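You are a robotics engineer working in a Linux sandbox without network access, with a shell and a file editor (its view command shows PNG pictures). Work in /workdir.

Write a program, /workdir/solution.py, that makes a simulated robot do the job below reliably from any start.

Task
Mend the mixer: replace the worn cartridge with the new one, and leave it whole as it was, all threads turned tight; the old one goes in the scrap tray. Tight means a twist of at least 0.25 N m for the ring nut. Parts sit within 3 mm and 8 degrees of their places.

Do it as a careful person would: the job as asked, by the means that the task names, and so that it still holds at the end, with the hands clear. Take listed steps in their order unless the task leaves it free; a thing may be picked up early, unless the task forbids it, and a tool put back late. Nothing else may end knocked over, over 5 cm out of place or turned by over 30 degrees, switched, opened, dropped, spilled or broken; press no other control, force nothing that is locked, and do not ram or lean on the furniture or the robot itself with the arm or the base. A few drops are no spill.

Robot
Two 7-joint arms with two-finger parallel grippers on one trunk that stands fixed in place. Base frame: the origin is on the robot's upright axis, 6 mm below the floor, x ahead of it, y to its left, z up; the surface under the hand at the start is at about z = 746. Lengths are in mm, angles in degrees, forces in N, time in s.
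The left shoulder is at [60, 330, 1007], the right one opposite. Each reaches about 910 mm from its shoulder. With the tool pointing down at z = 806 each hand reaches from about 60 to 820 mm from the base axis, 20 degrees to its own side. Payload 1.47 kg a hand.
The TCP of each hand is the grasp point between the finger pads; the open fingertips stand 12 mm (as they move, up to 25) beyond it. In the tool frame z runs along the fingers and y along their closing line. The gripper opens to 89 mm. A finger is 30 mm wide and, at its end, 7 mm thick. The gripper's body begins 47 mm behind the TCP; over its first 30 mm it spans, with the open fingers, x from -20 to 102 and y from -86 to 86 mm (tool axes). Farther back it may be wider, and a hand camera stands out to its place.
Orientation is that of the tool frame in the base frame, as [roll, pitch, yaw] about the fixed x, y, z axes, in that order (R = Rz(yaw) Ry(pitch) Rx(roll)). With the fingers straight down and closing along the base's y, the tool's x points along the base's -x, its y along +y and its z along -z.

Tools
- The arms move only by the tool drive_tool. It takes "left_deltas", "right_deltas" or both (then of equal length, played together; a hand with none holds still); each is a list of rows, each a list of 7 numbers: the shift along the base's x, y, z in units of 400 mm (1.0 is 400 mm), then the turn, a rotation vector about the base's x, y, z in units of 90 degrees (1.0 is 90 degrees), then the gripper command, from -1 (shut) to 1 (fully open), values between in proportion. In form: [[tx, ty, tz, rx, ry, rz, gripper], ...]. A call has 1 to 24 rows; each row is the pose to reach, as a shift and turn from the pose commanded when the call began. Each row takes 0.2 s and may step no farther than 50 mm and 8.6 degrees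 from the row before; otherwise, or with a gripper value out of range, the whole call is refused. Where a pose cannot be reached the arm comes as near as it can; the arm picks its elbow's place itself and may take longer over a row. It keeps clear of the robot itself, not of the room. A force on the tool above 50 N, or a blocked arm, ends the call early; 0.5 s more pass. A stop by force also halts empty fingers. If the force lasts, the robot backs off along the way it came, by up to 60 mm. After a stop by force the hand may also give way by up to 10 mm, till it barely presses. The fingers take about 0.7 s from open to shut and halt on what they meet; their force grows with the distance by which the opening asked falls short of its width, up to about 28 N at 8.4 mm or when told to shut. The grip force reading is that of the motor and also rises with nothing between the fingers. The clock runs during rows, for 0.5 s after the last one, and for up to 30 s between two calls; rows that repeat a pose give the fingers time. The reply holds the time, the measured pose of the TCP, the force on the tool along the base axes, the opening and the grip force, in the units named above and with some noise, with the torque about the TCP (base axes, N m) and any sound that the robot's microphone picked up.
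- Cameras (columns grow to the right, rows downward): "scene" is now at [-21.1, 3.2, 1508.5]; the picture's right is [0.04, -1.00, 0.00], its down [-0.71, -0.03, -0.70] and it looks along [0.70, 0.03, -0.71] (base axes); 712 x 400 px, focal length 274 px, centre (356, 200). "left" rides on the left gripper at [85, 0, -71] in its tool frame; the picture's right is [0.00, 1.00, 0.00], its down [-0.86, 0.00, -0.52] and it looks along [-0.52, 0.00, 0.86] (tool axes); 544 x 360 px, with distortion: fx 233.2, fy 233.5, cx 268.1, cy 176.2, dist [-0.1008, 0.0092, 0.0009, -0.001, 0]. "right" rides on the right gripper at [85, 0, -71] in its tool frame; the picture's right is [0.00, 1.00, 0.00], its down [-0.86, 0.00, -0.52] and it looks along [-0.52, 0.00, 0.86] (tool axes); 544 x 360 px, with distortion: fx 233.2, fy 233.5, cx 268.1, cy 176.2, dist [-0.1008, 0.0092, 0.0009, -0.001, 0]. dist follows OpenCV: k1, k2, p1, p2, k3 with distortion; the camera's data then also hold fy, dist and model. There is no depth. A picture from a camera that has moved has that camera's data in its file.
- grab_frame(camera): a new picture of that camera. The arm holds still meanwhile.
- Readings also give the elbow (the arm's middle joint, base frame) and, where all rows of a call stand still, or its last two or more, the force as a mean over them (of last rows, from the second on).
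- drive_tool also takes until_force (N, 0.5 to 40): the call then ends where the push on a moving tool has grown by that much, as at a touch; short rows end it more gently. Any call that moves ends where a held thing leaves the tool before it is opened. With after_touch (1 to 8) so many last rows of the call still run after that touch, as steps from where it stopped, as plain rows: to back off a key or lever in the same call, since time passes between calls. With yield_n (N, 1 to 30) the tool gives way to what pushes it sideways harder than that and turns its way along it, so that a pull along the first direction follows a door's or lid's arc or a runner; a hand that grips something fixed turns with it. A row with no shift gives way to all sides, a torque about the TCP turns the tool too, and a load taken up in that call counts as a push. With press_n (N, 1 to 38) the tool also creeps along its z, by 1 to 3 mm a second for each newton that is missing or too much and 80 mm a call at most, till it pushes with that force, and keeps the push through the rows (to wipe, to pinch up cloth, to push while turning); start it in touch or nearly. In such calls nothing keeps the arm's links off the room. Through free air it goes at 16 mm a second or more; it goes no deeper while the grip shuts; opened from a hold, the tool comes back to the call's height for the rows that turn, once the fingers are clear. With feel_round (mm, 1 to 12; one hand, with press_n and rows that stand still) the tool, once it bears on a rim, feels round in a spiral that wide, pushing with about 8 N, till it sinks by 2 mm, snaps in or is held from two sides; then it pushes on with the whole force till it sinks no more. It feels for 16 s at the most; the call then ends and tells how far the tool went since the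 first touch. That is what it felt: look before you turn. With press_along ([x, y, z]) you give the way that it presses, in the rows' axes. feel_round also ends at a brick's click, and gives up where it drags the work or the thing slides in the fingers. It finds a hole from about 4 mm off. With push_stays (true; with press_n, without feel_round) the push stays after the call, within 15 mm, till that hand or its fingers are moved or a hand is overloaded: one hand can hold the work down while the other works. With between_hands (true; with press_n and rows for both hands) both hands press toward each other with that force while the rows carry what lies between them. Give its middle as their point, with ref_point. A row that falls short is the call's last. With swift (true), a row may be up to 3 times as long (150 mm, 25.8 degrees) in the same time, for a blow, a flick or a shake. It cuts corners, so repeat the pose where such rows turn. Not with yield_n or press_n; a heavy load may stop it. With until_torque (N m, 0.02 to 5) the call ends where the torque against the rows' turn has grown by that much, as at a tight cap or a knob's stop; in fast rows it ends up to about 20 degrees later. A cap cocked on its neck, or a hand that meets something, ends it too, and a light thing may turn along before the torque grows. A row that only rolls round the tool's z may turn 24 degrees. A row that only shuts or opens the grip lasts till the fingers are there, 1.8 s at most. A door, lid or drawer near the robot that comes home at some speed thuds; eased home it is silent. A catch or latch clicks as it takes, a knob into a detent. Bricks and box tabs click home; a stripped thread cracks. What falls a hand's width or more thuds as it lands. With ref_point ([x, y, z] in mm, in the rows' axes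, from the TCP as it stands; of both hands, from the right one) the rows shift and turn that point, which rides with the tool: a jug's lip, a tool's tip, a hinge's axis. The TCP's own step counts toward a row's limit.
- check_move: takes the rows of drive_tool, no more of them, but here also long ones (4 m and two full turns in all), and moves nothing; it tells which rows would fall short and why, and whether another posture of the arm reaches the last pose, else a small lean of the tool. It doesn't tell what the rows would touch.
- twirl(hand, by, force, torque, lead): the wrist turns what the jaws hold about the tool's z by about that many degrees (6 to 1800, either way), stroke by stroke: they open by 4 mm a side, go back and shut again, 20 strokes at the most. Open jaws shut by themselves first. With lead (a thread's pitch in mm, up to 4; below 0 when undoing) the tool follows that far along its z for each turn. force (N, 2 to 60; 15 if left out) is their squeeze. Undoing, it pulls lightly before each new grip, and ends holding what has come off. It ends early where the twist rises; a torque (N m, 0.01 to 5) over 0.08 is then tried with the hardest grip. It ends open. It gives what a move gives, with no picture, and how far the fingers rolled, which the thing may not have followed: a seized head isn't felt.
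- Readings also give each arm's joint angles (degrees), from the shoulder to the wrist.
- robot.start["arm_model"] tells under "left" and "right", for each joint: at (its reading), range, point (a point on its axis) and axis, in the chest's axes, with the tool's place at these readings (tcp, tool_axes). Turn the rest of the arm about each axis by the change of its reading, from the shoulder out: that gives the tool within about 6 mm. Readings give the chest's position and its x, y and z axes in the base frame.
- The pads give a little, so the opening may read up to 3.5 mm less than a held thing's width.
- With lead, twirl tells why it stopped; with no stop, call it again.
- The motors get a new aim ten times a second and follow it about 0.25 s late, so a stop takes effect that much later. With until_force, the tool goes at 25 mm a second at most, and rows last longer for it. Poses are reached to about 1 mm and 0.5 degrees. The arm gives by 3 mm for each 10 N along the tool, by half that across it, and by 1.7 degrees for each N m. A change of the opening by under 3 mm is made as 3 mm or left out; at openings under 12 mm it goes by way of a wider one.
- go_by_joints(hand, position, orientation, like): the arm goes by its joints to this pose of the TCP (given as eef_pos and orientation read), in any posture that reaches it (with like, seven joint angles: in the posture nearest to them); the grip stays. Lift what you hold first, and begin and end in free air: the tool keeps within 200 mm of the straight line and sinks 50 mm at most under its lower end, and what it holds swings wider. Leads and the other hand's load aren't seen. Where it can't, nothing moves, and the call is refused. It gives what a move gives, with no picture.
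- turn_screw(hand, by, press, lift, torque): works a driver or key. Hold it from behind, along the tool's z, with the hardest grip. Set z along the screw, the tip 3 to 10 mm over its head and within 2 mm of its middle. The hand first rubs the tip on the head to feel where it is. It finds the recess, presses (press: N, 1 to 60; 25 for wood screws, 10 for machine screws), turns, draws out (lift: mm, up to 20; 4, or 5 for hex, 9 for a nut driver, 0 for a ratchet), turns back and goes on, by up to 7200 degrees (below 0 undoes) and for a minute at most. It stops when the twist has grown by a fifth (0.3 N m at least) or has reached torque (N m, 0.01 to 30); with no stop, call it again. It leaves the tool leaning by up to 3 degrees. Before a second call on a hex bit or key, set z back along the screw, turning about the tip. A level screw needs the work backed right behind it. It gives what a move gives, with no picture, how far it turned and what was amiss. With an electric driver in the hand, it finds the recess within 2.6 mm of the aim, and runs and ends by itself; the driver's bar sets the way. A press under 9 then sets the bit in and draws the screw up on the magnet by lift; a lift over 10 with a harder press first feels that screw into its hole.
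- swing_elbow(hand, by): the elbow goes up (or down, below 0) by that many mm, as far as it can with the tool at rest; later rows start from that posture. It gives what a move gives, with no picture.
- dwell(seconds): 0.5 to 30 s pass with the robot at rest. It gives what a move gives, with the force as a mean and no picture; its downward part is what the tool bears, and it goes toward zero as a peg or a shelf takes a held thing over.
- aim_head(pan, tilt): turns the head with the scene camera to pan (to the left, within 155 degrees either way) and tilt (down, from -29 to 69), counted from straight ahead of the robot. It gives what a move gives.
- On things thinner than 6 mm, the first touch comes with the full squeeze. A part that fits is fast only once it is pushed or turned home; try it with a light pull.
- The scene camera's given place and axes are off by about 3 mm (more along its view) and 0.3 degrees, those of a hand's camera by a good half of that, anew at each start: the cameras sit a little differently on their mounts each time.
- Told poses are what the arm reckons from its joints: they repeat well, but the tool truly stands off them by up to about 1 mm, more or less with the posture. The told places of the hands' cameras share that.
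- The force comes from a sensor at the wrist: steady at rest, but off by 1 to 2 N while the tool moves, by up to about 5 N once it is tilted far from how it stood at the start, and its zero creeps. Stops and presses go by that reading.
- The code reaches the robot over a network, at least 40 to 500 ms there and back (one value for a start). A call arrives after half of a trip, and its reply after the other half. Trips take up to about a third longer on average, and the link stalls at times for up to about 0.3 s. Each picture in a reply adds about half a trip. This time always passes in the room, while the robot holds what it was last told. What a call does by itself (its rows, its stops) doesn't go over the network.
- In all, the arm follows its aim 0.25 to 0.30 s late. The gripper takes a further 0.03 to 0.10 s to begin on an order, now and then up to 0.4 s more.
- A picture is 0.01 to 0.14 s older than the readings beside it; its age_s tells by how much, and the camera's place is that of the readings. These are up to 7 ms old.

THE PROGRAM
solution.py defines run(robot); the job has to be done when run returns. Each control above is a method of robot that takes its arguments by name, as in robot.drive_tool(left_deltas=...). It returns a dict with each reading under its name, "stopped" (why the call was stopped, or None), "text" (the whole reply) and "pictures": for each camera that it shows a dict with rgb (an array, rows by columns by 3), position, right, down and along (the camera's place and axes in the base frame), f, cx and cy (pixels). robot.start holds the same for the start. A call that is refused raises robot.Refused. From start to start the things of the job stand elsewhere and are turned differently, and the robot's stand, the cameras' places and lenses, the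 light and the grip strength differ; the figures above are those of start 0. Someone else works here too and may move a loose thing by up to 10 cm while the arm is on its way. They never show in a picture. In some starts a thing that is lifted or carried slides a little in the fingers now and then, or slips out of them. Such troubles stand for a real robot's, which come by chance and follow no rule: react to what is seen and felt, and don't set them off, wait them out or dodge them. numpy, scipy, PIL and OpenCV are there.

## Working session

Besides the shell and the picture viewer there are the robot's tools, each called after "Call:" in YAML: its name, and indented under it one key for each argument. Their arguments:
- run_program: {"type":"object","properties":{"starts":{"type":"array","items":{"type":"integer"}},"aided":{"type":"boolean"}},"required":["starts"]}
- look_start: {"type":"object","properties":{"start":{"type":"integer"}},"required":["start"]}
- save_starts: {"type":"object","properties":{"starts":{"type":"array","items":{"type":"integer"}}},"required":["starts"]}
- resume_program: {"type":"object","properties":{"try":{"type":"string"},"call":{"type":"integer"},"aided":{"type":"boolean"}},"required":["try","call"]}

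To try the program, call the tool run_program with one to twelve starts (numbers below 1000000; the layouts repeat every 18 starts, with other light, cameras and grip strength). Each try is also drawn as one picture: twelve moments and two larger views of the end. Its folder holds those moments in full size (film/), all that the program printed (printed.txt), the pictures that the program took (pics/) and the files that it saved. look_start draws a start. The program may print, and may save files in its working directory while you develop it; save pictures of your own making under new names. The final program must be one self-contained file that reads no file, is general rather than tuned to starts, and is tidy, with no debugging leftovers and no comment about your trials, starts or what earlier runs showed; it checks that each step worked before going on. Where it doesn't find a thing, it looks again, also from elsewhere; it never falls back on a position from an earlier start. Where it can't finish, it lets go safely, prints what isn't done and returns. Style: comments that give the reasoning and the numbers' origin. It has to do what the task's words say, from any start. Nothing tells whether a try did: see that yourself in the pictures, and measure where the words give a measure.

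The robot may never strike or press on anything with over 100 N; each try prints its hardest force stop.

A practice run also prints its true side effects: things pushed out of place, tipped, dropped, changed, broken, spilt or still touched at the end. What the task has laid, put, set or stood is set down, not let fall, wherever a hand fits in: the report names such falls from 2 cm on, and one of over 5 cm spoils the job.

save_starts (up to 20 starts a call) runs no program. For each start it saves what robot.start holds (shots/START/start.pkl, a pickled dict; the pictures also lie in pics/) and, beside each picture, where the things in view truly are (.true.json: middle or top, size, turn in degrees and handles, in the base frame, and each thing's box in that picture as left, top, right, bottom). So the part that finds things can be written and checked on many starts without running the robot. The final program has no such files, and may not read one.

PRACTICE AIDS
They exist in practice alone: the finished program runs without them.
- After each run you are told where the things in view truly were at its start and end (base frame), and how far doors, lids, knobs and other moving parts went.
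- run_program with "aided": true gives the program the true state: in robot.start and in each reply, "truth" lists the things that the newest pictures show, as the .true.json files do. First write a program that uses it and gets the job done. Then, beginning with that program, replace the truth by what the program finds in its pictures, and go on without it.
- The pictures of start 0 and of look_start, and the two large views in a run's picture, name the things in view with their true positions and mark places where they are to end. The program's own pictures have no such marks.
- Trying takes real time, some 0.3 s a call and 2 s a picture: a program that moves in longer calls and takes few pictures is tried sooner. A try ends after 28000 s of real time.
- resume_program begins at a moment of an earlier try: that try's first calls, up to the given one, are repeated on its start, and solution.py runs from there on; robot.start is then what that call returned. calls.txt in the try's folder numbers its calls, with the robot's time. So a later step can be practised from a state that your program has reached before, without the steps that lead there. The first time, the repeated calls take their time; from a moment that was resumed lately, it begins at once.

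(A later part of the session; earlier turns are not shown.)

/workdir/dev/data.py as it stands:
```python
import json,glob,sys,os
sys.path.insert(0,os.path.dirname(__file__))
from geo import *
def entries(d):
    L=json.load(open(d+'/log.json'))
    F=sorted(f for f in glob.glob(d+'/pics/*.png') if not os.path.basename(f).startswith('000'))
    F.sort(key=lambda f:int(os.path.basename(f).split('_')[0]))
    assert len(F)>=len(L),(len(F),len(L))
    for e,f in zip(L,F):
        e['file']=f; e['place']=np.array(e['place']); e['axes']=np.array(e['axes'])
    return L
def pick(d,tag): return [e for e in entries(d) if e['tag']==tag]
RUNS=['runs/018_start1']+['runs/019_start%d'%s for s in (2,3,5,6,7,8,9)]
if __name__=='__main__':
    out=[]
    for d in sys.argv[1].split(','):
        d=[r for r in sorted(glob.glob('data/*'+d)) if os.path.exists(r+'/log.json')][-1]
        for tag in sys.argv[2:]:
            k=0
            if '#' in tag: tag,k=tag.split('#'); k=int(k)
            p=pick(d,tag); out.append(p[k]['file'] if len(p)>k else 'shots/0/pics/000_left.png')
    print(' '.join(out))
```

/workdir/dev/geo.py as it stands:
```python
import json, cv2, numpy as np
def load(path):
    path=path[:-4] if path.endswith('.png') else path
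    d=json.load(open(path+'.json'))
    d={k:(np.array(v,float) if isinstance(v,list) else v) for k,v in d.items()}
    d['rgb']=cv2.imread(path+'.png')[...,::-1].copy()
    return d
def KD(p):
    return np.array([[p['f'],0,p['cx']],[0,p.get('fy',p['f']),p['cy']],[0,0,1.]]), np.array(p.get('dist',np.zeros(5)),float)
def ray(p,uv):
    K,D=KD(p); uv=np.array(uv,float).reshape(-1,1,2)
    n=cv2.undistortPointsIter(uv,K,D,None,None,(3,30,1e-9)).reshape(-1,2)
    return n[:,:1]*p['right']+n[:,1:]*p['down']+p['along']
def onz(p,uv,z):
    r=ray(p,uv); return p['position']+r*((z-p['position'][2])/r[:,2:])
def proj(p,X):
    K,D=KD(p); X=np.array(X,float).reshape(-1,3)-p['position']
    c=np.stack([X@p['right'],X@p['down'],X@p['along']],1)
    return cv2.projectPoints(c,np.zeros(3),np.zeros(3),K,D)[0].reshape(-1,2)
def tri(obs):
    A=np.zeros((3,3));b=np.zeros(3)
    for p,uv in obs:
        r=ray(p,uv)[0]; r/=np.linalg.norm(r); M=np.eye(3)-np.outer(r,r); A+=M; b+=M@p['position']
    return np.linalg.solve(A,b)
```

```bash
cd /workdir && cat src/40_hand.py; cat dev/build.sh; cat dev/hooks.py dev/drops.py dev/brief.py dev/ed.py
```

```text
# ------------------------------------------------------------------------------------------------ arms

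def gripper_boxes(opening):
    """Half of the tool in its own axes: fingertip, finger, knuckle, body, camera and wrist, each with a mesh width."""
    half, tip = opening / 2, tip_reach(opening)
    return [((-15, half, tip - 14), (15, half + 8, tip), 7), ((-15, half, tip - 42), (15, half + 12, tip - 14), 8),
            ((-18, half, tip - 62), (18, half + 24, tip - 42), 10), ((-24, 0, -77), (24, 54 + 0.75 * half, -45), 10),
            ((20, 0, -100), (106, 28, -44), 13), ((-45, 0, -300), (45, 55, -77), 20)]


@cache
def gripper_points(opening):
    points = np.vstack([list(itertools.product(*(np.linspace(a, b, math.ceil((b - a) / step) + 1) for a, b in zip(low, high))))
                        for low, high, step in gripper_boxes(opening)])
    return np.vstack([points, points * [1, -1, 1]])


def gripper_meets(points, opening, margin=1.0):
    folded = np.column_stack([points[:, 0], np.abs(points[:, 1]), points[:, 2]])
    return any(((folded + margin > low) & (folded - margin < high)).all(1).any() for low, high, _ in gripper_boxes(opening))


Wrist = collections.namedtuple('Wrist', 'bend side roll')


class Hand:
    """One arm: its last readings, its reach, its camera and its moves."""

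    # From the arm model: the two long links, the angle at which the forearm's axis is cranked off its link, and the
    # way from the wrist sideways and then along the tool to the TCP.
    UPPER_ARM, FOREARM, CRANK, WRIST_SIDE, WRIST_BACK = 297.7, 351.2, 12.7, 76.0, 247.0

    def __init__(self, robot, side):
        self.robot, self.side, self.sign = robot, side, 1 if side == 'left' else -1
        self.shoulder = np.add(robot.start['arm_model'][side]['point'][0], robot.start['chest position'])
        self.rest = tool_pose((330, 400 * self.sign, 1050), 0)
        self.opening, self.told = 89.0, ''
        self.load = self.mount = self.rest_joints = None
        self.note(robot.start)
        self.idle_force = self.force
        self.told_mount = inv(self.pose) @ camera_pose(robot.start['pictures'][side])

    def note(self, reply):
        def read(name):
            return np.array(reply[f'{self.side}_{name}'], float)
        self.pose = frame(read('eef_pos'), Rotation.from_euler('xyz', read('orientation'), degrees=True).as_matrix())
        self.force, self.width, self.joints = read('wrist_force'), float(read('grip_width')), read('joint angles')
        self.stopped = reply['stopped']
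        self.told += reply['text']
        if self.load and (self.width < 5 or 'left the tool' in reply['text']):
            self.load.pose = self.pose @ inv(self.load.grip)
            self.load = None
            raise Lost

    def look(self):
        picture = self.robot.grab_frame(camera=self.side)['pictures'][self.side]
        tool = camera_pose(picture) @ inv(self.told_mount)
        if self.mount is None and self.width > 88:
            self.mount = true_mount(View(picture, tool, self.told_mount, self.width))
        return View(picture, tool, self.told_mount if self.mount is None else self.mount, self.width)

    def points(self):
        """The tool and what it carries, in the tool's axes."""
        points = gripper_points(round(self.width))
        return np.vstack([points, moved(inv(self.load.grip), self.load.shape.points)]) if self.load else points

    def spare_reach(self, pose):
        """How many mm the arm has left before it is stretched."""
        along = pose[:3, 2]
        flange = place_of(pose) - self.WRIST_BACK * along - self.shoulder
        axial = flange @ along
        return self.UPPER_ARM + self.FOREARM - math.hypot(axial, norm(flange - axial * along) - self.WRIST_SIDE)

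    def within_reach(self, pose):
        """Leans the tool away from the shoulder as far as needed: a stretched elbow may snap through and stick."""
        across = np.cross(place_of(pose) - self.shoulder, UP)
        for _ in range(50):
            if self.spare_reach(pose) < 12:
                pose = turn(across / norm(across), place_of(pose)) @ pose
        return pose

    def wrist(self, pose):
        """With the elbow up: how far the wrist is bent and to which side, and the last joint's angle."""
        along = pose[:3, 2]
        flange = wrist = place_of(pose) - self.WRIST_BACK * along - self.shoulder
        for _ in range(3):
            span = min(norm(wrist), self.UPPER_ARM + self.FOREARM - 1)
            pitch = (math.asin(wrist[2] / norm(wrist)) - math.radians(self.CRANK)
                     - math.acos((span ** 2 + self.FOREARM ** 2 - self.UPPER_ARM ** 2) / (2 * span * self.FOREARM)))
            outward = at(wrist, 0) / norm(wrist[:2])
            forearm = math.cos(pitch) * outward + math.sin(pitch) * UP
            link = forearm - (forearm @ along) * along
            wrist = flange - self.WRIST_SIDE * link / norm(link)
        bend = (along @ (math.sin(pitch) * outward - math.cos(pitch) * UP), outward[0] * along[1] - outward[1] * along[0])
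        return Wrist(math.degrees(math.acos(forearm @ along)), bearing(bend), bearing(link @ pose[:3, :2]))

    def twisted(self):
        """Whether the elbow has snapped through or the wrist has flipped, so that planned poses are out of reach."""
        return self.joints[3] < 24 or abs(self.sign * self.joints[6] - self.wrist(self.pose).roll) > 80

    def line(self, start, end, step):
        """Rows from start to end, rolling the way that keeps the last joint inside its range."""
        tilt = swing_between(start[:3, 2], end[:3, 2])
        roll, shift = -heading_of(inv(turn(tilt) @ start) @ end), place_of(end) - place_of(start)
        if abs(roll) > 20:
            sweep = wrap(bearing(place_of(end) - self.shoulder) - bearing(place_of(start) - self.shoulder))
            roll -= 360 * round((self.sign * self.joints[6] + roll - sweep - self.wrist(end).roll) / 360)
        count = max(1, math.ceil(norm(shift) / step), math.ceil(math.hypot(roll, norm(tilt)) / 7.5))
        return [frame(place_of(start) + share * shift, (turn(share * tilt) @ start @ turn(-share * roll * UP))[:3, :3])
                for share in np.arange(1, count + 1) / count]

    def drive(self, poses, **options):
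        """False if the rows were stopped."""
        start = self.pose
        for first in range(0, len(poses), 24):
            chunk = poses[first:first + 24]
            rows = [np.r_[(place_of(pose) - place_of(start)) / 400, rotvec_of(pose @ inv(start)) / 90,
                          self.opening / 44.5 - 1].tolist() for pose in chunk]
            self.note(self.robot.drive_tool(**{f'{self.side}_deltas': rows}, **options))
            if self.stopped:
                return False
            start = chunk[-1]
        return True

    def go(self, pose, step=20.0):
        return self.drive(self.line(self.pose, pose, step))

    def settle(self, pose, within=0.35):
        """Creeps to a pose in free air. The joints stick by about 0.5 mm, so errors are taken up in part only."""
        for _ in range(5):
            off, askew = place_of(pose) - place_of(self.pose), rotvec_of(pose @ inv(self.pose))
            error = max(norm(off * [1, 1, 0.5]), 0.7 * norm(askew))
            if error < within:
                return
            if error > 2:
                self.go(pose, step=10)
            else:
                self.drive([frame(0.75 * off) @ turn(0.75 * askew, place_of(self.pose)) @ self.pose])

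    def open_to(self, opening):
        self.opening = float(np.clip(opening, 0, 89))
        self.drive([self.pose])

    def sink(self, depth, beyond=0.0):
        """Goes down by `depth`, and slowly by `beyond` more, till something is felt. True if it was."""
        slow = raised(self.pose, -max(depth - 4, 0) if beyond else -depth)
        poses = self.line(self.pose, slow, 4) + self.line(slow, raised(self.pose, -depth - beyond), 1.5)
        return not self.drive(poses, until_force=3)

    def strain(self, way, limit, done):
        """Pulls (way 1) or pushes (-1) along the vertical till done(mm gone, load) or the load passes `limit`.
        The loaded arm sags sideways and would jam the part, so each step also takes out the side force and drift."""
        start, asked = self.pose, np.eye(4)
        for _ in range(45):
            force, gone = self.force - self.idle_force, place_of(self.pose) - place_of(start)
            finished = done(way * gone[2], -way * force[2])
            if finished or -way * force[2] > limit or self.stopped and asked[2, 3]:
                break
            step = frame(at(0.15 * force - 0.4 * gone, 3 * way), turn(0.4 * rotvec_of(start @ inv(self.pose)))[:3, :3])
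            asked = frame(place_of(asked) + place_of(step), (step @ asked)[:3, :3])
            self.go(frame(place_of(self.pose) + place_of(step), (step @ self.pose)[:3, :3]), step=1.6)
        if not self.stopped:                                               # take the strain off the arm again
            self.go(frame(place_of(self.pose) - place_of(asked) + gone[2] * UP, (inv(asked) @ self.pose)[:3, :3]), step=6)
        return finished

    def twirl(self, **arguments):
        self.told = ''
        self.note(self.robot.twirl(hand=self.side, **arguments))


cd /workdir
if [ "$1" = final ]; then cat src/*.py > solution.py; else cat src/*.py dev/hooks.py $@ > solution.py; fi
python3 -m py_compile solution.py && mkdir -p old/builds && cat src/*.py > old/builds/$(date +%d_%H%M%S).py; wc -l solution.py


# ================= dev hooks (logging only)
import json, time, functools, traceback
np.set_printoptions(suppress=True, precision=1, linewidth=200)
_LOG, _TRUTH, _S = [], {}, dict(t=0, n=0, stack=[], job=None, pic=0)
_F, _J = open('log.txt', 'w'), open('log.joints', 'w')
_NAMES = {'lever': 'tap lever', 'dome': 'dome cover', 'stop ring': 'hot stop ring'}
def log(*a):
    print('%4.0f c%3d p%2d' % (_S['t'], _S['n'], len(_LOG) - 1), ' ' * len(_S['stack']), *a, file=_F, flush=True)
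def _ps(P):
    return 'None' if P is None else '%s h%.1f t%.1f' % (place_of(P), heading_of(P), tilt_of(P))
def _err(thing, P):
    t = _TRUTH.get(_NAMES.get(thing.name, thing.name))
    if not t or P is None: return ''
    pts = thing.shape.points; c = moved(P, (pts.min(0) + pts.max(0)) / 2 + (0.7 * UP if thing.name == 'lever' else 0))
    return 'ERR %s yaw %.1f truetilt %s' % (c - t['centre'], wrap(heading_of(P) - t['yaw'] + 90), t.get('tilt'))
def _wrap(cls, name, after=None):
    f = getattr(cls, name)
    @functools.wraps(f)
    def g(self, *a, **k):
        _S['stack'].append(name + ''.join(' ' + x.name for x in a if isinstance(x, Thing))); t0 = time.process_time()
        if isinstance(self, Bench): _S['job'] = self
        try:
            r = f(self, *a, **k)
        except Exception as e:
            log(_S['stack'].pop(), 'RAISED', repr(e)); raise
        dt = time.process_time() - t0
        tag = _S['stack'].pop()
        log(tag, after(self, r, *a, **k) if after else r, '(%.0fs cpu)' % dt if dt > 4 else '')
        return r
    setattr(cls, name, g)
_note, _look = Hand.note, Hand.look
def _n(self, reply):
    _S['t'] = reply['t']; _S['n'] += 1 if 'arm_model' not in reply else 0
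    extra = [l for l in reply['text'].split('\n') if l and not l.startswith(('left_', 'right_', 'chest', 'head', 't:'))]
    extra = [l for l in extra if 'as much as was asked' not in l and 'joints allow' not in l and 'so far' not in l]
    if extra and _S['n']: log('  said:', ' | '.join(extra)[:170])
    _S['gf'] = reply[self.side + '_gripper_force']
    _note(self, reply)
    w = self.wrist(self.pose); print(_S['n'], self.side, *place_of(self.pose).round(), round(180 - tilt_of(self.pose)), '|', *self.joints.round(), '|', *np.round([w.side, w.bend, w.roll * self.sign, self.spare_reach(self.pose)]), file=_J, flush=True)
    if self.joints[3] < 30: log('  ELBOW', self.joints, round(self.spare_reach(self.pose), 1))
Hand.note = _n
class _Spy:
    def __init__(self, robot): self.robot = robot
    def __getattr__(self, k): return getattr(self.robot, k)
    def grab_frame(self, **k):
        r = self.robot.grab_frame(**k); _S['n'] += 1; _S['truth'] = r.pop('truth', [])
        _TRUTH.clear(); _TRUTH.update({t['name']: t for t in _S['truth']})
        return r
def _l(self):
    v = _look(self); j = _S['job']
    _LOG.append(dict(tag='/'.join(_S['stack'][2:] or _S['stack']), side=self.side, place=place_of(self.pose).tolist(), axes=self.pose[:3, :3].tolist(), width=self.width, truth=_S['truth'], call=_S['n'],
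                     load=self.load and self.load.name, grip=self.load and self.load.grip.tolist(), level=j.table.level, scale=_S.get('scale'),
                     poses={t.name: t.pose.tolist() for t in j.table.things if t.pose is not None}))
    return v
Hand.look = _l
def _mv(self, r, part, *a, **k):
    if not r: return None
    g = r.grip
    return '%s cost %.0f side %.0f lean %.0f -> %s' % (r.hand.side, r.cost, heading_of(g), math.degrees(math.atan2(g[2, 0], -g[2, 2])), _ps(r.target))
def _tap(self, r, *a):
    _S['scale'] = r
    return '%s %s true %s' % (r, self.tap and _ps(self.tap.pose), _TRUTH.get('dome cover', {}).get('centre'))
def _gap(self):
    return ' gap %.1f' % ((self.pose @ inv(self.load.grip))[2, 3] - (self.load.home[2, 3] if apart(self.pose, self.load.home) < 30 else _S['job'].table.level)) if self.load else ''
_reg = Job.regard
def _r(self, part, view):
    _S['old'] = part.grip
    return _reg(self, part, view)
Job.regard = _r
_wrap(Bench, 'survey', lambda *a: ''); _wrap(Bench, 'measure_tap', _tap)
for _k in ('spot', 'find', 'check'): _wrap(Bench, _k, lambda s, r, t, *a: '%s m%.2f %s %s' % (r, _S.get('match', 0), _ps(t.pose), _err(t, t.pose)))
_tf = Thing.fit
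def _f(self, *a, **k):
    r = _tf(self, *a, **k); _S['fits'] = (_S.get('fits', []) + [r])[-1500:]
    return r
Thing.fit = _f
def _setp(self, p):
    self._p = p
    for q, m in _S.get('fits', []):
        if q is p: _S['match'] = m
Thing.pose = property(lambda self: self._p, _setp)
_wrap(Job, 'plan', _mv)
_sc = Shape.scores
def _scs(self, pose, view, shifts):
    r = _sc(self, pose, view, shifts)
    if _S['stack'] and _S['stack'][-1].startswith('seated'):
        k = r.argmax(); log('   rise %.2f score %.0f next %.0f' % (shifts[k, 2], r[k], r[np.abs(shifts[:, 2] - shifts[k, 2]) > 2.5].max()))
    return r
Shape.scores = _scs
_wrap(Job, 'regard', lambda s, r, p, v: 'm%.2f d%s rot%s %s' % (r, place_of(inv(p.grip)) - place_of(inv(_S['old'])), rotvec_of(inv(p.grip) @ _S['old']), _err(p, v.tool @ inv(p.grip))))
_wrap(Job, 'grasp', lambda s, r, p, h: '%s dw %.1f F %s' % (r, h.width - p.width, _S['gf']))
for _k in 'bring advance pick_up set_down take_off unscrew put_on push_in tighten press_home seated hand_over push_out rearrange'.split():
    if hasattr(Job, _k): _wrap(Job, _k)
_wrap(Hand, 'sink', lambda s, r, *a: '%s%s' % (r, _gap(s)))
_st = Hand.strain
def _s(self, way, limit, done):
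    _S['tr'] = []
    def d(g, l):
        _S['tr'].append((g, l, norm((self.force - self.idle_force)[:2]))); return done(g, l)
    return _st(self, way, limit, d)
Hand.strain = _s
_wrap(Hand, 'strain', lambda s, r, w, *a: '%+d %s n%d gone %.1f peak %.1f side %.1f%s' % (w, r, len(_S['tr']), _S['tr'][-1][0], *np.max(_S['tr'], 0)[1:], _gap(s)))
_run = run
def run(robot):
    try:
        _run(_Spy(robot))
    except Exception:
        log(traceback.format_exc()); raise
    finally:
        log('END cpu %.0f' % time.process_time())
        json.dump(_LOG, open('log.json', 'w'))

# ================= forced drops (dev only)
import random
random.seed(int(time.time()))
_put_on = Job.put_on
def _po(self, part, hand):
    kinds = DROPS.get(part.name)
    if not kinds: return _put_on(self, part, hand)
    kind = kinds.pop(0); hover = hand.within_reach(self.hover(part) @ part.grip)
    if kind == 'v':      # violent: turned over above its parking place
        P = tool_pose(at(np.clip(place_of(hand.pose), (470, -100, 0), (520, 300, 2000)), self.table.level + 100), -90)
        self.travel(hand, P); poses = hand.line(P, tool_pose(place_of(P), -90, random.uniform(75, 90)), 20)
    else:
        got = self.route(hand, hover, 9); poses = got[:len(got) if kind == 'h' else random.randint(6, len(got) - 4)]
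    hand.drive(poses[:-2]); hand.opening = part.width + 8
    try: hand.drive(poses[-2:] + [poses[-1] @ turn(random.uniform(-7, 7) * Y * (kind != 'h'))])
    except Lost: pass
    part.pose, hand.load = hand.pose @ inv(part.grip), None
    hand.open_to(part.width + 12); log('DROPPED', kind, part.name, _ps(part.pose)); _S['drop'] = 1
    raise Lost
Job.put_on = _po
_bring = Job.bring
def _b(self, part, goal):
    order = ['lever', 'dome', 'stop ring', 'ring nut', 'worn cartridge', 'new cartridge']
    if order.index(part.name) > max(order.index(n) for n in DROPS): return
    while True:
        _S['drop'] = 0
        try: return _bring(self, part, goal)
        except Trouble as t:
            if not (_S['drop'] and 'does not get' in str(t)): raise
Job.bring = _b
"""brief.py run-prefix... : the unusual lines of the logs"""
import sys, glob, re, os
for pre in sys.argv[1:]:
  for d in sorted(glob.glob(f'/workdir/runs/{pre}*')):
    if not os.path.exists(d + '/log.txt'): continue
    if not os.path.exists('/workdir/data/' + os.path.basename(d)): os.system(f'cd /workdir; sh dev/keep.sh {d}')
    L = open(d + '/log.txt').read().split('\n')
    print('==', os.path.basename(d), open(d + '/printed.txt').read().strip()[-200:], L[-2] if len(L) > 1 else '')
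    for l in L:
        m = re.search(r' m(\d\.\d\d)', l)
        e = re.search(r'ERR \[([^\]]*)\] yaw (\S+)', l)
        big = e and 'tray' not in l and (max(abs(float(x)) for x in e.group(1).split()) > 3 or ('lever' in l or 'cartridge' in l) and abs(float(e.group(2))) > 3)
        if re.search(r'DROPPED|hand_over|push_out|RAISED T|RAISED R|Traceback|Error|ELBOW|first touch|blocked|crack|short', l) or big and ' spot ' not in l or (m and 0 < float(m.group(1)) < 0.45) or \
           (' False' in l and not re.search(r'sink False $|advance|strain -1 False n\d+ gone [23]', l)) or (' find ' in l) or (' rise ' in l and (abs(float(l.split()[-5])) > 1.3 or float(l.split()[-1]) > 0.7 * float(l.split()[-3]))):
            print(re.sub(r' +', ' ', l).replace('the left tool went since the first touch', 'felt').replace('stopped in row 4 (left hand)', '')[:165])
import glob
def sub(old, new):
    hits = [f for f in sorted(glob.glob('/workdir/src/*.py')) + ['/workdir/dev/hooks.py'] if old in open(f).read()]
    assert len(hits) == 1 and open(hits[0]).read().count(old) == 1, (hits, old)
    s = open(hits[0]).read().replace(old, new); open(hits[0], 'w').write(s)
def method(name, new, cls=None):
    """replaces a whole method or function"""
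    import re
    for f in sorted(glob.glob('/workdir/src/*.py')):
        s = open(f).read(); k = s.find('class ' + cls) if cls else 0
        if k < 0: continue
        m = re.search(r'^( *)def ' + name + r'\(.*?\n(?:(?:\1 .*)?\n)*', s[k:], re.M)
        if m:
            old = m.group(0).rstrip('\n')
            open(f, 'w').write(s[:k] + s[k:].replace(old, new.strip('\n'), 1)); return
    raise KeyError(name)
```

```bash
cd /workdir && sed -n 1,300p src/50_job.py
```

```text
# ------------------------------------------------------------------------------------------------ the job

Move = collections.namedtuple('Move', 'cost hand grip target')

# Shares of an outline that have to lie on edges: anywhere, and where the thing is expected. Bare wood gives about 0.1;
# chrome mirrors the table, so that half of its contour may not show.
FOUND, CONFIRMED = 0.5, 0.4
PITCH = 1.5           # the ring nut's thread


class Bench:
    """Both arms and what they know of the table: looking, finding and getting about."""

    def __init__(self, robot):
        self.robot, self.table = robot, Table()
        self.hands = [Hand(robot, 'right'), Hand(robot, 'left')]
        self.tap = self.tray = self.fitter = None

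    def route(self, hand, goal, margin):
        """Rows up, across and down. Things that are not on the map are taken to be no taller than a cartridge."""
        poses = hand.line(hand.pose, goal, 15)
        if apart(hand.pose, goal) > 12 or norm(rotvec_of(goal @ inv(hand.pose))) > 12:
            relief, points = np.maximum(cv2.dilate(self.table.relief([hand.load]), disc(7)), 70), hand.points()
            level = max(pose[2, 3] + margin - self.table.clearance(moved(pose, points), relief) for pose in [hand.pose] + poses)
            stops = [hand.pose, *(hand.within_reach(raised(end, max(level - end[2, 3], 0))) for end in (hand.pose, goal)), goal]
            poses = [pose for start, end in zip(stops, stops[1:]) for pose in hand.line(start, end, 20 if hand.load else 40) + [end]]
        return poses + [goal]

    def travel(self, hand, goal, opening=None):
        """Goes to a pose in free air, once the other arm has made way; if that fails, higher up and by way of the rest
        pose. The fingers change their opening only at the goal, since they may start beside something."""
        for other in self.hands:
            if other is not hand and apart(other.pose, other.rest) > 30 and not other.load:
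                self.retire(other)
        for margin in (9, 40, 90):
            if hand.drive(self.route(hand, goal, margin)) and norm(place_of(hand.pose) - place_of(goal)) < 6 and not hand.twisted():
                break
            self.retire(hand)
        else:
            raise Trouble(f'the {hand.side} hand does not get to {place_of(goal).round()}')
        if opening is not None and abs(hand.width - opening) > 1:
            hand.open_to(opening)

    def retire(self, hand):
        """Takes the hand to its rest pose, where there is room to bring the arm back into its first posture."""
        if not any(hand.drive(self.route(hand, hand.rest, margin)) for margin in (25, 60, 120)):
            raise Trouble(f'the {hand.side} arm is held up: {hand.stopped}')
        if hand.rest_joints is None:
            hand.rest_joints = hand.joints
        elif np.abs(hand.joints - hand.rest_joints).max() > 40:
            angles = Rotation.from_matrix(hand.rest[:3, :3]).as_euler('xyz', degrees=True)
            hand.note(self.robot.go_by_joints(hand=hand.side, position=place_of(hand.rest).tolist(),
                                              orientation=angles.tolist(), like=hand.rest_joints.tolist()))

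    def look_down(self, hand, over, height):
        """A picture straight down (the camera is tilted by 31 degrees on the tool) from as near that place as may be."""
        way = at(over, 0) - at(hand.shoulder, 0)
        place = at(hand.shoulder, self.table.level + height) + way * np.clip(norm(way) - 36, 380, 760) / norm(way)
        self.travel(hand, hand.within_reach(tool_pose(place, bearing(way), 31)), None if hand.load else 89)
        return hand.look()

    def survey(self):
        """Charts the table and finds the tap, the tray and the new cartridge; gives the tap's scale."""
        views = []
        for stations in (((520, 330), (740, 300), (660, 60)), ((450, 120), (620, 480), (800, 150))):
            views += [self.look_down(hand, (x, hand.sign * y), 315) for hand in self.hands for x, y in stations]
            self.table.chart(views)
            scale = self.measure_tap(views)
            if scale:
                self.table.chart(views)
                self.table.enter(self.tap)
                return scale, views
        raise Trouble('the tap is not to be seen')

    def measure_tap(self, views):
        """Only the real tap, and none of its drawings on the card, matches in all views at once."""
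        def fit(pose, views):
            return whole.fit(pose, views, [slide(10 * UP), grow(0.06, place_of(pose))], (7, 6, 5, 4, 3, 2, 2, 1.5))

        whole = Thing('tap', WHOLE_TAP, SLATE, (48, 4), range(0, 360, 6), scale=1.0)
        for view in reversed(views):
            pose, _ = whole.search(view, self.table.top(100), whole.rests())
            if pose is None:
                continue
            pose, match = fit(fit(pose, [view])[0], views + [view])
            if match > 0.6:
                break
        else:
            return None
        self.fitter = hand = min(self.hands, key=lambda hand: apart(pose, frame(hand.shoulder)))
        away = bearing(place_of(pose) - hand.shoulder)
        close = []
        for side in (-120, 120, 0):
            place = moved(standing(moved(pose, 168 * UP), away), -20 * X)
            self.travel(hand, hand.within_reach(tool_pose(place, away + side)))
            close.append(hand.look())
        pose, match = fit(pose, close)
        if match < FOUND:
            return None
        scale = pose[2, 2]
        self.table.level = pose[2, 3]
        self.tap = Thing('tap', TAP, SLATE, (48, 4), (), scale)
        self.tap.pose = standing(place_of(pose), heading_of(pose))
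        return scale

    def spot(self, thing, views):
        """Searches each view, and takes the find that all views bear out best. False if there is none.
        A pose that is not flat on the table has to match clearly better than one that is."""
        places = self.table.top(12 if thing in self.table.things else 70)    # till it is entered, it hides its own place
        finds = [(None, 0.0)]
        for view in views:
            order = [other for other in views if other is not view] + [view]
            for guess in thing.guesses(view, places):
                flat, free = thing.fit(guess, order), thing.fit(guess, order, thing.play(guess))
                finds.append(free if free[1] > 1.15 * flat[1] else (flat[0], max(flat[1], free[1])))
        pose, match = max(finds, key=lambda find: find[1])
        if match > FOUND:
            thing.pose = pose
        return match > FOUND

    def find(self, thing):
        """Looks for a thing that isn't where it was: from two sides of that place, then from farther round it."""
        middle = place_of(self.tap.pose if thing.pose is None else thing.pose)
        for dx, dy in ((-40, 0), (-170, 0), (-130, 260), (-130, -260), (60, 260), (60, -260), (-130, -560), (-130, 560)):
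            over = np.clip(middle + (dx, dy, 0), (400, -480, 0), (800, 480, 2000))
            hand = min(self.hands, key=lambda hand: norm(hand.shoulder - over) - 250 * (apart(hand.pose, hand.rest) > 30))
            if self.spot(thing, [self.look_down(hand, over + side * 65 * Y, 190) for side in SIDES]):
                return
        raise Trouble(f'the {thing.name} is not to be found')

    def check(self, thing, view):
        """Corrects a thing's pose from one picture. False if it is not within 30 mm of where it was thought to be."""
        rests = thing.rests() if tilt_of(thing.pose) < 3 else [frame(axes=thing.pose[:3, :3])]
        places = place_of(thing.pose) + [(x, y, 0) for x in range(-30, 31, 2) for y in range(-30, 31, 2)]
        kept, found = thing.fit(thing.pose, [view]), thing.search(view, places, rests)
        pose, match = found if found[1] > max(kept[1] + 0.04, FOUND) else kept
        if match > CONFIRMED:
            thing.pose = pose
        return match > CONFIRMED


class Job(Bench):
    """Moves the parts between tap, table and tray."""

    def __init__(self, robot):
        super().__init__(robot)
        self.todo = ['finding the things, and so the whole repair']

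    def mend(self):
        scale, views = self.survey()
        lever, dome, ring, nut, worn, new = parts = make_parts(scale)
        for part in parts:
            part.home = raised(self.tap.pose, part.seat)
        for part in (lever, dome, ring, nut, worn):
            part.pose = part.home
            self.table.enter(part)
        self.tray = Tray()
        for thing in (self.tray, new):
            if not self.spot(thing, views):
                self.find(thing)
            self.table.enter(thing)

        steps = [(part, 'table') for part in (lever, dome, ring, nut)] + [(worn, 'tray')]
        steps += [(part, 'tap') for part in (new, nut, ring, dome, lever)]
        self.todo = [f'{part.name} to the {goal}' for part, goal in steps]
        for part, goal in steps:
            self.bring(part, goal)
            del self.todo[0]

    def bring(self, part, goal):
        for _ in range(14):
            try:
                if self.advance(part, goal):
                    return
            except Lost:
                self.find(part)
                if goal == 'table' and not self.on_tap(part):
                    return
        raise Trouble(f'the {part.name} does not get to the {goal}')

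    def advance(self, part, goal):
        """Takes the part to its goal if one grip serves at both ends. True once it is there and has been seen to be."""
        move = self.plan(part, self.targets(part, goal), goal == 'tap')
        if move and not self.take(part, move):
            return False
        if move and goal != 'tap':
            return self.set_down(part, move.hand, move.target, goal == 'tray')
        if move and self.put_on(part, move.hand):
            return True
        if not move or move.hand.load:
            self.rearrange(part)
        return False

    def rearrange(self, part):
        """Makes a part easier to take, by the first of these that can be done: standing it where both hands reach,
        passing it from hand to hand to turn it over, moving it there as it lies, and pushing it into the open."""
        def to_free_place(axes):
            rest = raised(frame(axes=axes), -(part.shape.points @ axes[2]).min())
            return self.plan(part, self.free_places(part, [turn(more * UP) @ rest for more in range(0, 360, 30)], self.hands))

        move = to_free_place(part.home[:3, :3])
        passing = not move and not self.holder(part) and self.plan(part, [(0, part.pose)], grips=part.passing_grips())
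        move = move or passing or to_free_place(part.pose[:3, :3])
        if not move:
            self.push_out(part)
        elif self.take(part, move):
            self.hand_over(part, move.hand) if passing else self.set_down(part, move.hand, move.target)

    def take(self, part, move):
        return move.hand.load or (self.take_off if self.on_tap(part) else self.pick_up)(part, move.hand, move.grip)

    # ---- planning

    def on_tap(self, part):
        return apart(part.pose, self.tap.pose) < 20 and part.pose[2, 3] > self.table.level + 40

    def tap_things(self):
        return [self.tap] + [thing for thing in self.table.things if self.on_tap(thing)]

    def hover(self, part):
        """The part's pose just over all that is on the tap."""
        top = max(moved(thing.pose, thing.shape.points)[:, 2].max() for thing in self.tap_things() if thing is not part)
        return raised(part.home, top + 9 - part.home[2, 3])

    def targets(self, part, goal):
        """Poses for the part at its goal, each with a cost."""
        if goal == 'tap':
            return [(0, part.home)]
        if goal == 'table':
            return self.free_places(part, [standing((0, 0, 0), heading_of(part.home))], [self.fitter])
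        rest = min(part.faces(), key=lambda face: abs(tilt_of(face) - tilt_of(part.pose)))
        return [(0, raised(self.tray.pose, 3.5) @ turn(heading * UP) @ rest) for heading in range(0, 360, 15)]

    def free_places(self, part, rests, hands):
        """For each way of resting, the place nearest the tap with room for the fingers, in easy reach of the hands."""
        room = self.table.distance_from(self.table.relief([part]))
        places = self.table.places(room > 35)[::3]
        cost = 0.05 * norm(places - place_of(self.tap.pose), axis=1)
        for hand in hands:
            cost += np.maximum(np.abs(norm((places - hand.shoulder)[:, :2], axis=1) - 490) - 130, 0)
        targets = []
        for rest in rests:
            gaps = room[self.table.index(places[:, None] + moved(rest, part.shape.points[::8]))].min(1)
            costs = cost + np.maximum(60 - gaps, 0) + 0.1 * abs(wrap(heading_of(rest) - heading_of(rests[0])))
            targets.append((costs.min(), frame(places[costs.argmin()]) @ rest))
        return targets

    def holder(self, part):
        return next((hand for hand in self.hands if hand.load is part), None)

    def reliefs(self, part, at_tap=False):
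        """What is in the way of a hand that takes the part, and the same with 12 mm to spare."""
        relief = self.table.relief([part] + (self.tap_things() if at_tap else []))
        return relief, cv2.dilate(relief, disc(9))

    def effort(self, hand, tool, opening, reliefs, rise=60):
        """How awkward a pose is, counted in degrees of lean; infinite if the hand can't take it and rise from it."""
        lean = math.degrees(math.atan2(tool[2, 0], -tool[2, 2]))
        if abs(tool[2, 1]) > 0.35 or not -42 < lean < 66:
            return math.inf
        wrist, spare = hand.wrist(tool), min(hand.spare_reach(tool), hand.spare_reach(raised(tool, rise)))
        if abs(wrist.roll) > 165 or wrist.bend < 12 or abs(wrist.side) > 110 or spare < 6:  # a straight wrist flips
            return math.inf
        points = moved(tool, gripper_points(round(opening)))
        near, wide = (self.table.clearance(points, relief) for relief in reliefs)
        if near < -3:
            return math.inf
        return abs(lean) + 0.08 * abs(wrist.roll) + max(30 - spare, 25 - wrist.bend, 0) + 30 * (wide < -3)

    def plan(self, part, targets, to_tap=False, grips=None):
        """The hand, grip and target that are easiest at both ends; None if there are none."""
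        holder = self.holder(part)
        from_tap = self.on_tap(part) and not holder
        hands = [self.fitter] if from_tap or to_tap else self.hands
        start, end = ((part.span, self.reliefs(part, at_tap), self.hover(part)[2, 3] - part.home[2, 3] if at_tap else 60)
                      for at_tap in (from_tap, to_tap))
        if holder:
            starts = [(0, holder, part.grip)] * (holder in hands)
        else:
            starts = [(cost + self.effort(hand, part.pose @ grip, *start) + 15 * (hand is not self.fitter), hand, grip)
                      for cost, grip in (part.grips(from_tap, to_tap) if grips is None else grips) for hand in hands]
        best = Move(math.inf, None, None, None)
        for first, hand, grip in sorted(starts, key=lambda option: option[0]):
            for cost, target in targets:
                if first + cost < best.cost:
                    move = Move(first + cost + self.effort(hand, target @ grip, *end), hand, grip, target)
                    best = move if move.cost < best.cost else best
        return best if best.hand else None

    # ---- at the table

    def grasp(self, part, hand):
        """Shuts the fingers; their opening tells whether they have the part by the right wall."""
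        hand.idle_force = hand.force
        hand.open_to(0)
        if abs(hand.width - part.width) > 2.5:
            hand.open_to(part.span)
            return False
        held = inv(hand.pose) @ part.pose                                  # the pads push it to the middle
        part.grip, hand.load = inv(frame(-held[1, 3] * Y) @ held), part
```

```bash
cd /workdir && sed -n 300,560p src/50_job.py; cat dev/lib.py; cat dev/keep.sh; ls runs data | head -120
```

```text
        part.grip, hand.load = inv(frame(-held[1, 3] * Y) @ held), part
        return True

    def pick_up(self, part, hand, grip):
        """It is looked at from above and again between the fingers, since someone may move it at any time.
        The two pictures together also give its height."""
        planned = part.pose
        tips = moved(planned @ grip, gripper_points(round(part.span)))[:, 2].min()
        rise = moved(planned, part.shape.points)[:, 2].max() + 25 - tips
        self.travel(hand, hand.within_reach(raised(planned @ grip, rise)), part.span)
        views = [hand.look()]
        seen = self.check(part, views[0])
        if seen and apart(part.pose, planned) < 6 and norm(rotvec_of(part.pose @ inv(planned))) < 10:
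            planned = part.pose
            hand.settle(hand.within_reach(raised(planned @ grip, rise - 15)), 1.0)
            blocked = hand.sink(rise - 18)
            views.append(hand.look())
            seen = self.check(part, views[1]) and not blocked
            if seen and apart(part.pose, planned) < 4:
                part.pose = part.fit(part.pose, views, [slide(UP)])[0]
                hand.settle(part.pose @ grip)
                seen = self.grasp(part, hand)
        if not seen:
            self.find(part)
        return hand.load is part

    def regard(self, part, view):
        """Finds how the part sits in the fingers now: it may have slid, tipped or spun between the pads."""
        pose, (ahead, across, along) = view.tool @ inv(part.grip), view.tool[:3, :3].T
        middle = moved(pose, (part.band + 5) * UP)
        keyed = len(part.headings) > 1
        shifts = np.array([a * ahead + b * along for a in np.arange(-6, 6.1, 1) for b in np.arange(-12, 12.1, 1)])
        guesses = []
        for tip, spin in itertools.product((-10, -5, 0, 5, 10), range(-18, 19, 3) if keyed else [0]):
            turned = turn(tip * across, middle) @ pose @ turn(spin * UP)
            scores = part.shape.scores(turned, view, shifts)
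            guesses.append((scores.max(), frame(shifts[scores.argmax()]) @ turned))
        guesses.sort(key=lambda guess: -guess[0])
        few = [slide(ahead), slide(0.3 * across)] + [swing(4 * pose[:3, 2], middle)] * keyed
        kept, match = part.shape.fit(pose, [view], few, (2, 1.5, 1.5))
        slid, better = max((part.shape.fit(guess, [view], few + [slide(2 * along), swing(4 * across, middle)])
                            for _, guess in guesses[:4]), key=lambda found: found[1])
        part.grip = inv(slid if better > match + 0.08 else kept) @ view.tool
        return max(match, better)

    def set_down(self, part, hand, target, in_tray=False):
        """Lowers the part till it bears, lets go and looks that it stands there."""
        rise = 42 if in_tray else 18
        self.travel(hand, raised(target @ part.grip, rise))
        view = hand.look()
        self.regard(part, view)
        if in_tray and not self.tray_stays(view):
            return False
        hand.settle(raised(target @ part.grip, rise), 1.5)
        touched = hand.sink(rise, 10)
        if in_tray and not self.tray_stays(hand.look()):
            return False
        pose = hand.pose @ inv(part.grip)
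        if not touched or pose[2, 3] > target[2, 3] + 6:                   # something else is there
            self.table.known[self.table.index(moved(pose, part.shape.points))] = in_tray
            return False
        part.pose, hand.load = frame(at(place_of(pose), target[2, 3]), target[:3, :3]), None
        hand.open_to(part.span)
        hand.go(raised(hand.pose, 30))
        if not self.check(part, hand.look()):
            self.find(part)
        return not in_tray or apart(part.pose, self.tray.pose) < 35

    def hand_over(self, part, giver):
        """The hands meet in front of the chest with their fingers crossed, the part's top toward the taker."""
        def come(hand, pose):
            """The last joint is set with the tool upright, where its angle is known; then the tool swings out."""
            self.travel(hand, turn(swing_between(pose[:3, 2], -UP), place_of(pose)) @ pose)
            hand.go(pose)

        taker = next(hand for hand in self.hands if hand is not giver)
        meeting = frame((430, 0, self.table.level + 190)) @ turn(90 * giver.sign * X)
        come(giver, min((meeting @ turn(spin * UP) @ part.grip for spin in range(0, 360, 10)),
                        key=lambda tool: tool[2, 2] - 0.05 * tool[2, 0]))
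        self.regard(part, giver.look())
        pose = giver.pose @ inv(part.grip)
        grip = max(part.second_grips(part.grip), key=lambda grip: (pose @ grip)[0, 0], default=None)
        if grip is not None:
            come(taker, pose @ grip @ frame(-150 * UP))
            taker.open_to(part.span + 6)
            taker.settle(pose @ grip @ frame(-(part.tall + 10) * UP), 1.0)
            if taker.drive(taker.line(taker.pose, pose @ grip @ frame(-UP), 4), until_force=5):
                part.pose = pose
                if self.grasp(part, taker):
                    giver.load = None
                    giver.open_to(part.span)
            empty = taker if giver.load else giver
            empty.go(empty.pose @ frame(-60 * UP), step=10)
            empty.go(frame(110 * empty.sign * Y) @ empty.pose)
        for hand in sorted(self.hands, key=lambda hand: hand.load is part):
            hand.go(turn(swing_between(hand.pose[:3, 2], -UP), place_of(hand.pose)) @ hand.pose)

    def pushes(self, part):
        """Pushes by the shut fingertips that leave the part with more room: cost, hand, the tool's start and end."""
        reliefs = self.reliefs(part)
        room = self.table.distance_from(reliefs[0] > 12)
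        points, middle = moved(part.pose, part.shape.points), moved(part.pose, part.tall / 2 * UP)
        for course in range(0, 360, 15):
            way, across = turn(course * UP)[:3, :2].T
            now, *later = (self.table.clearance(points + gone * way, reliefs[0]) for gone in (0, 15, 30, 45))
            if min(later) < min(now, -4) - 1.5:
                continue
            back = (points[np.abs((points - middle) @ across) < 18] @ way).min()
            gain = room[self.table.index(points + 45 * way)].mean() - 12 * way[0]
            for side, lean in itertools.product(range(0, 360, 30), (0, 15, -15, 28, -28, 45, 60)):
                tool = tool_pose(middle, course + side, lean) @ frame(-tip_reach(0) * UP)
                fingers = moved(tool, gripper_points(0))
                low = fingers[:, 2].min()
                front = (fingers[fingers[:, 2] < low + np.ptp(points[:, 2])] @ way).max()
                start = frame((back - 5 - front) * way + (points[:, 2].min() + 3.5 - low) * UP) @ tool
                stops = [frame(gone * way) @ start for gone in (0, 25, 50)]
                for hand in self.hands:
                    effort = max(self.effort(hand, stop, 0, reliefs) for stop in stops)
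                    yield effort + 0.3 * abs(side % 180 - 90) - 2 * gain, hand, start, stops[-1]

    def push_out(self, part):
        cost, hand, start, end = min(self.pushes(part), key=lambda push: push[0], default=[math.inf] * 4)
        if cost == math.inf:
            raise Trouble(f'no hand can get at the {part.name}')
        self.travel(hand, raised(start, 60), 0)
        if not hand.sink(60):
            hand.drive(hand.line(hand.pose, end, 3), until_force=8)
        hand.go(frame(place_of(hand.pose) + 0.1 * (place_of(start) - place_of(end)), start[:3, :3]))
        hand.go(raised(hand.pose, 60))
        self.find(part)

    def tray_stays(self, view):
        before = self.tray.pose
        if not self.check(self.tray, view):
            self.find(self.tray)
        return apart(self.tray.pose, before) < 12

    # ---- at the tap

    def reach_round(self, part, hand, grip):
        """Brings the open fingers round a part on the tap. False if they meet something."""
        top = max(moved(thing.pose, thing.shape.points)[:, 2].max() for thing in self.tap_things())
        rise = top + 8 - part.pose[2, 3] - part.band
        self.travel(hand, raised(part.pose @ grip, rise), part.span)
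        hand.settle(raised(part.pose @ grip, rise), 1.0)
        if hand.sink(rise - 2):
            return False
        hand.settle(part.pose @ grip)
        return True

    def take_off(self, part, hand, grip):
        if not (self.reach_round(part, hand, grip) and self.grasp(part, hand)):
            self.find(part)
            return False
        if part.fixing == 'thread' and part.pose[2, 3] < part.home[2, 3] + part.laid:
            self.unscrew(part, hand)
        elif not hand.strain(1, 36, lambda gone, load: gone > 4 and load < 2):
            raise Trouble(f'the {part.name} does not come off')
        hand.go(hand.within_reach(raised(hand.pose, (self.hover(part) @ part.grip)[2, 3] - hand.pose[2, 3])), step=7)
        return True

    def unscrew(self, nut, hand):
        hand.load = None                                                   # the fingers open between strokes
        for _ in range(4):
            hand.twirl(by=-1440, force=30, lead=-PITCH)
            if 'come off' in hand.told:
                hand.opening, hand.load = 0.0, nut
                return
        raise Trouble('the ring nut does not come off')

    def put_on(self, part, hand):
        """Slides the part on, feeling round for the opening if it bears on a rim, and makes it fast."""
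        def gap():
            return (hand.pose @ inv(part.grip))[2, 3] - part.home[2, 3]

        hover = self.hover(part)
        for _ in range(3):
            self.travel(hand, hand.within_reach(hover @ part.grip))
            self.regard(part, hand.look())
            if hand.spare_reach(hover @ part.grip) < 3 or moved(part.grip, hand.points())[:, 2].min() < -2:
                return False                                               # it has slid so far that it needs a new grip
            hand.settle(hover @ part.grip)
            hand.idle_force, hand.told = hand.force, ''
            hand.sink(gap() - part.laid, part.laid + 4)
            if gap() > part.laid:
                hand.drive([hand.pose] * 4, press_n=6, feel_round=3, press_along=[0, 0, -1])
                hand.sink(gap() - part.laid, part.laid + 4)
            if gap() < part.laid and (part.fixing != 'lug' or self.push_in(part, hand, gap)):
                break
            hand.strain(1, 25, lambda gone, load: gone > 4 and load < 2)
        else:
            return False
        part.pose, hand.load = raised(part.home, max(gap(), 0)), None
        hand.open_to(part.span)
        fasten = {'thread': self.tighten, 'snap': self.press_home}.get(part.fixing)
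        fast = not fasten or fasten(part, hand)
        return self.seated(part, hand) and fast

    def seated(self, part, hand):
        """Looks how high the part sits on the tap, since it may have slid in the fingers after it was last seen."""
        if part.fixing == 'snap':
            hand.go(hand.within_reach(raised(hand.pose, 8)))
        hand.open_to(part.span)
        rises = np.arange(-3, 20, 0.25)
        rise = rises[np.argmax(part.shape.scores(part.home, hand.look(), np.outer(rises, UP)))]
        part.pose = raised(part.home, rise * (rise > 2.5))
        return rise <= 2.5

    def push_in(self, cartridge, hand, gap):
        """Pushes against the seal's drag. If the lug stands on the collar (12 mm short), twists it into its slot."""
        hand.strain(-1, 15, lambda gone, load: False)
        for twist in (7, -14, 24, -34):
            if gap() < 6:
                break
            hand.drive([turn(share * twist * UP, place_of(cartridge.home)) @ hand.pose for share in np.linspace(0, 1, 24)],
                       press_n=9, press_along=[0, 0, -1])
        return gap() < 2.5

    def tighten(self, nut, hand):
        """0.38 N m lies well over the 0.25 asked for and under the 0.45 at which the pads slip on the nut."""
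        hand.settle(raised(nut.pose, -1.5) @ nut.grip_from(heading_of(inv(nut.pose) @ hand.pose), 0, nut.band))
        for torque in (0.38, 0.38, 0.33, 0.29):
            hand.twirl(by=1440, force=20, lead=PITCH, torque=torque)
            if 'torque asked for' in hand.told:
                return True
        return False

    def press_home(self, part, hand):
        """The pads would slide on its wall at 22 N, so the fingertips press on its top till it snaps."""
        hand.go(hand.within_reach(raised(hand.pose, part.tall + 6)))
        hand.open_to(part.pressed_at)
        tool = tool_pose(place_of(part.pose), heading_of(hand.pose), 3)
        hand.settle(raised(tool, part.tall + 5) @ frame(-tip_reach(part.pressed_at) * UP), 0.8)
        hand.idle_force = hand.force
        hand.sink(0, 15)
        return hand.strain(-1, 38, lambda gone, load: 'snap' in hand.told)

    def withdraw(self):
        """Sets down what is still held and takes both hands away."""
        for hand in self.hands:
            with contextlib.suppress(Trouble, Lost, self.robot.Refused):
                if hand.load:
                    self.rearrange(hand.load)
            with contextlib.suppress(Trouble, self.robot.Refused):
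                hand.load = None
                hand.open_to(max(hand.opening, hand.width + 15))
                self.retire(hand)


def run(robot):
    job = Job(robot)
    try:
        job.mend()
    except (Trouble, robot.Refused) as trouble:
        print(f'Stopped: {trouble}. Not done: {"; ".join(job.todo)}.')
    job.withdraw()
import sys, os, glob, json, pickle
sys.path.insert(0, os.path.dirname(__file__))
from data import entries, pick
from geo import load
ROOT = os.path.dirname(os.path.dirname(os.path.abspath(__file__)))
for f in sorted(glob.glob(ROOT + '/src/*.py')):
    exec(compile(open(f).read(), f, 'exec'))
np.set_printoptions(suppress=True, precision=2, linewidth=200)
_A = np.array([[0, -0.8561, -0.5168], [1, 0, 0], [0, -0.5168, 0.8561]])
TOLD = {'left': frame([84.79, -0.03, -71.78], _A), 'right': frame([84.9, 1.28, -68.76], _A)}
def rawview(e, mount=None):
    p = load(e['file']); t = TOLD[e['side']]
    return View(p, camera_pose(p) @ inv(t), t if mount is None else mount, e['width'])
def truth(L):
    k = {}
    for e in L:
        for t in e['truth']: k[t['name']] = t
    return k
def draw(view, items, box=None, sc=4, gam=0.7, pad=12, label=''):
    P = [view.project(s.outline(p, view)[0]) for s, p in items]
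    if box is None and not len(np.vstack(P)): box, sc = (0, 0, 544, 360), sc * 100 / 544
    if box is None:
        A = np.vstack(P); c = (A.min(0) + A.max(0)) / 2; h = (A.max(0) - A.min(0)).max() / 2 + pad
        box = (c[0] - h, c[1] - h, c[0] + h, c[1] + h); sc = sc * 100 / (2 * h)
    M = np.array([[sc, 0, -sc * box[0]], [0, sc, -sc * box[1]]], float)
    im = cv2.warpAffine((255 * (view.rgb[..., ::-1] / 255.) ** gam).astype(np.uint8), M, (round(sc * (box[2] - box[0])), round(sc * (box[3] - box[1]))), flags=cv2.INTER_CUBIC)
    for Q, col in zip(P, ((0, 255, 0), (255, 0, 255), (255, 255, 0), (0, 0, 255)) * 3):
        for q in Q: cv2.circle(im, tuple(int(round(v)) for v in (q - box[:2]) * sc), 1, col, -1)
    cv2.putText(im, label, (3, 12), 0, 0.45, (0, 255, 255), 1)
    return im
def sheet(ims, cols, out='pics/m.png'):
    h = max(i.shape[0] for i in ims); w = max(i.shape[1] for i in ims)
    M = np.zeros((-(-len(ims) // cols) * h, cols * w, 3), np.uint8)
    for k, i in enumerate(ims): M[k // cols * h:k // cols * h + i.shape[0], k % cols * w:k % cols * w + i.shape[1]] = i if i.ndim == 3 else i[..., None]
    cv2.imwrite(os.path.join(ROOT, out), M)
SURV = sorted(glob.glob(ROOT + '/data/02[23]_*'))
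def session(d):
    L = entries(d); M = {}
    for e in L:
        if e['side'] not in M and e['width'] > 88: M[e['side']] = true_mount(rawview(e))
    for e in L: e['mount'] = M[e['side']]
    return L
def view(e): return rawview(e, e['mount'])
def tune(mk, p, obs, names, span=1.5, step=0.1, only=None):
    """obs: (view, pose) ; coordinate scan on the model's numbers"""
    for k in only or names:
        ds = np.arange(-span, span + 1e-6, step); sc = []
        for d in ds:
            q = dict(p); q[k] += d; S = mk(q); t = 0; n = 0
            for v, P in obs:
                pts, nn = S.outline(P, v)
                if len(pts): t += np.sqrt(v.steepness(v.project(pts)[:, None], nn)).sum(); n += len(pts)
            sc.append(t / n)
        sc = np.convolve(np.pad(sc, 1, 'edge'), [.25, .5, .25], 'valid')
        p[k] = round(p[k] + ds[np.argmax(sc)], 2)
    return p
NAMES = {'lever': 'tap lever', 'dome': 'dome cover', 'stop ring': 'hot stop ring'}
def things(L):
    s = L[-1]['scale']; T = {p.name: p for p in make_parts(s)}
    T['tap'] = Thing('tap', TAP, SLATE, (48, 4), (), s); T['scrap tray'] = Tray()
    return T
def true_pose(thing, t):
    P = standing(at(t['centre'], t['foot_top_z'][0]), t['yaw'] - 90 * (thing.name != 'scrap tray'))
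    pts = thing.shape.points
    return P @ frame(-at((pts.min(0) + pts.max(0)) / 2, 0))
def seen_truth(e, name): return next((t for t in e['truth'] if t['name'] == NAMES.get(name, name)), None)
def runs(*pre): return [d for p in pre for d in sorted(glob.glob(ROOT + f'/data/{p}*'))]
for d in "$@"; do n=data/$(basename $d); mkdir -p $n; cp -r $d/pics $d/log.* $n/; done
data:
021_start0
022_start108
022_start109
022_start110
022_start111
022_start112
022_start113
022_start114
022_start115
022_start116
023_start117
023_start118
023_start119
023_start120
023_start121
023_start122
023_start123
023_start124
023_start125
024_start128
024_start133
024_start134
024_start141
026_start144
027_start145
027_start146
027_start147
027_start148
027_start149
027_start150
028_start147
028_start148
028_start150
028_start151
028_start152
028_start153
028_start154
028_start155
029_start156
029_start157
030_start156
030_start157
030_start158

runs:
003_start0
004_start0
005_start0
006_start0
007_start0
008_start0
009_start0
010_start0
011_start0
012_start0
013_start0
014_start0
015_start0
016_start0
017_start0
018_start1
019_start2
019_start3
019_start4
019_start5
019_start6
019_start7
019_start8
019_start9
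020_start4
021_start0
022_start108
022_start109
022_start110
022_start111
022_start112
022_start113
022_start114
022_start115
022_start116
023_start117
023_start118
023_start119
023_start120
023_start121
023_start122
023_start123
023_start124
023_start125
024_start128
024_start133
024_start134
024_start141
025_start144
026_start144
027_start145
027_start146
027_start147
027_start148
027_start149
027_start150
028_start147
028_start148
028_start150
028_start151
028_start152
028_start153
028_start154
028_start155
029_start156
029_start157
030_start156
030_start157
030_start158
```

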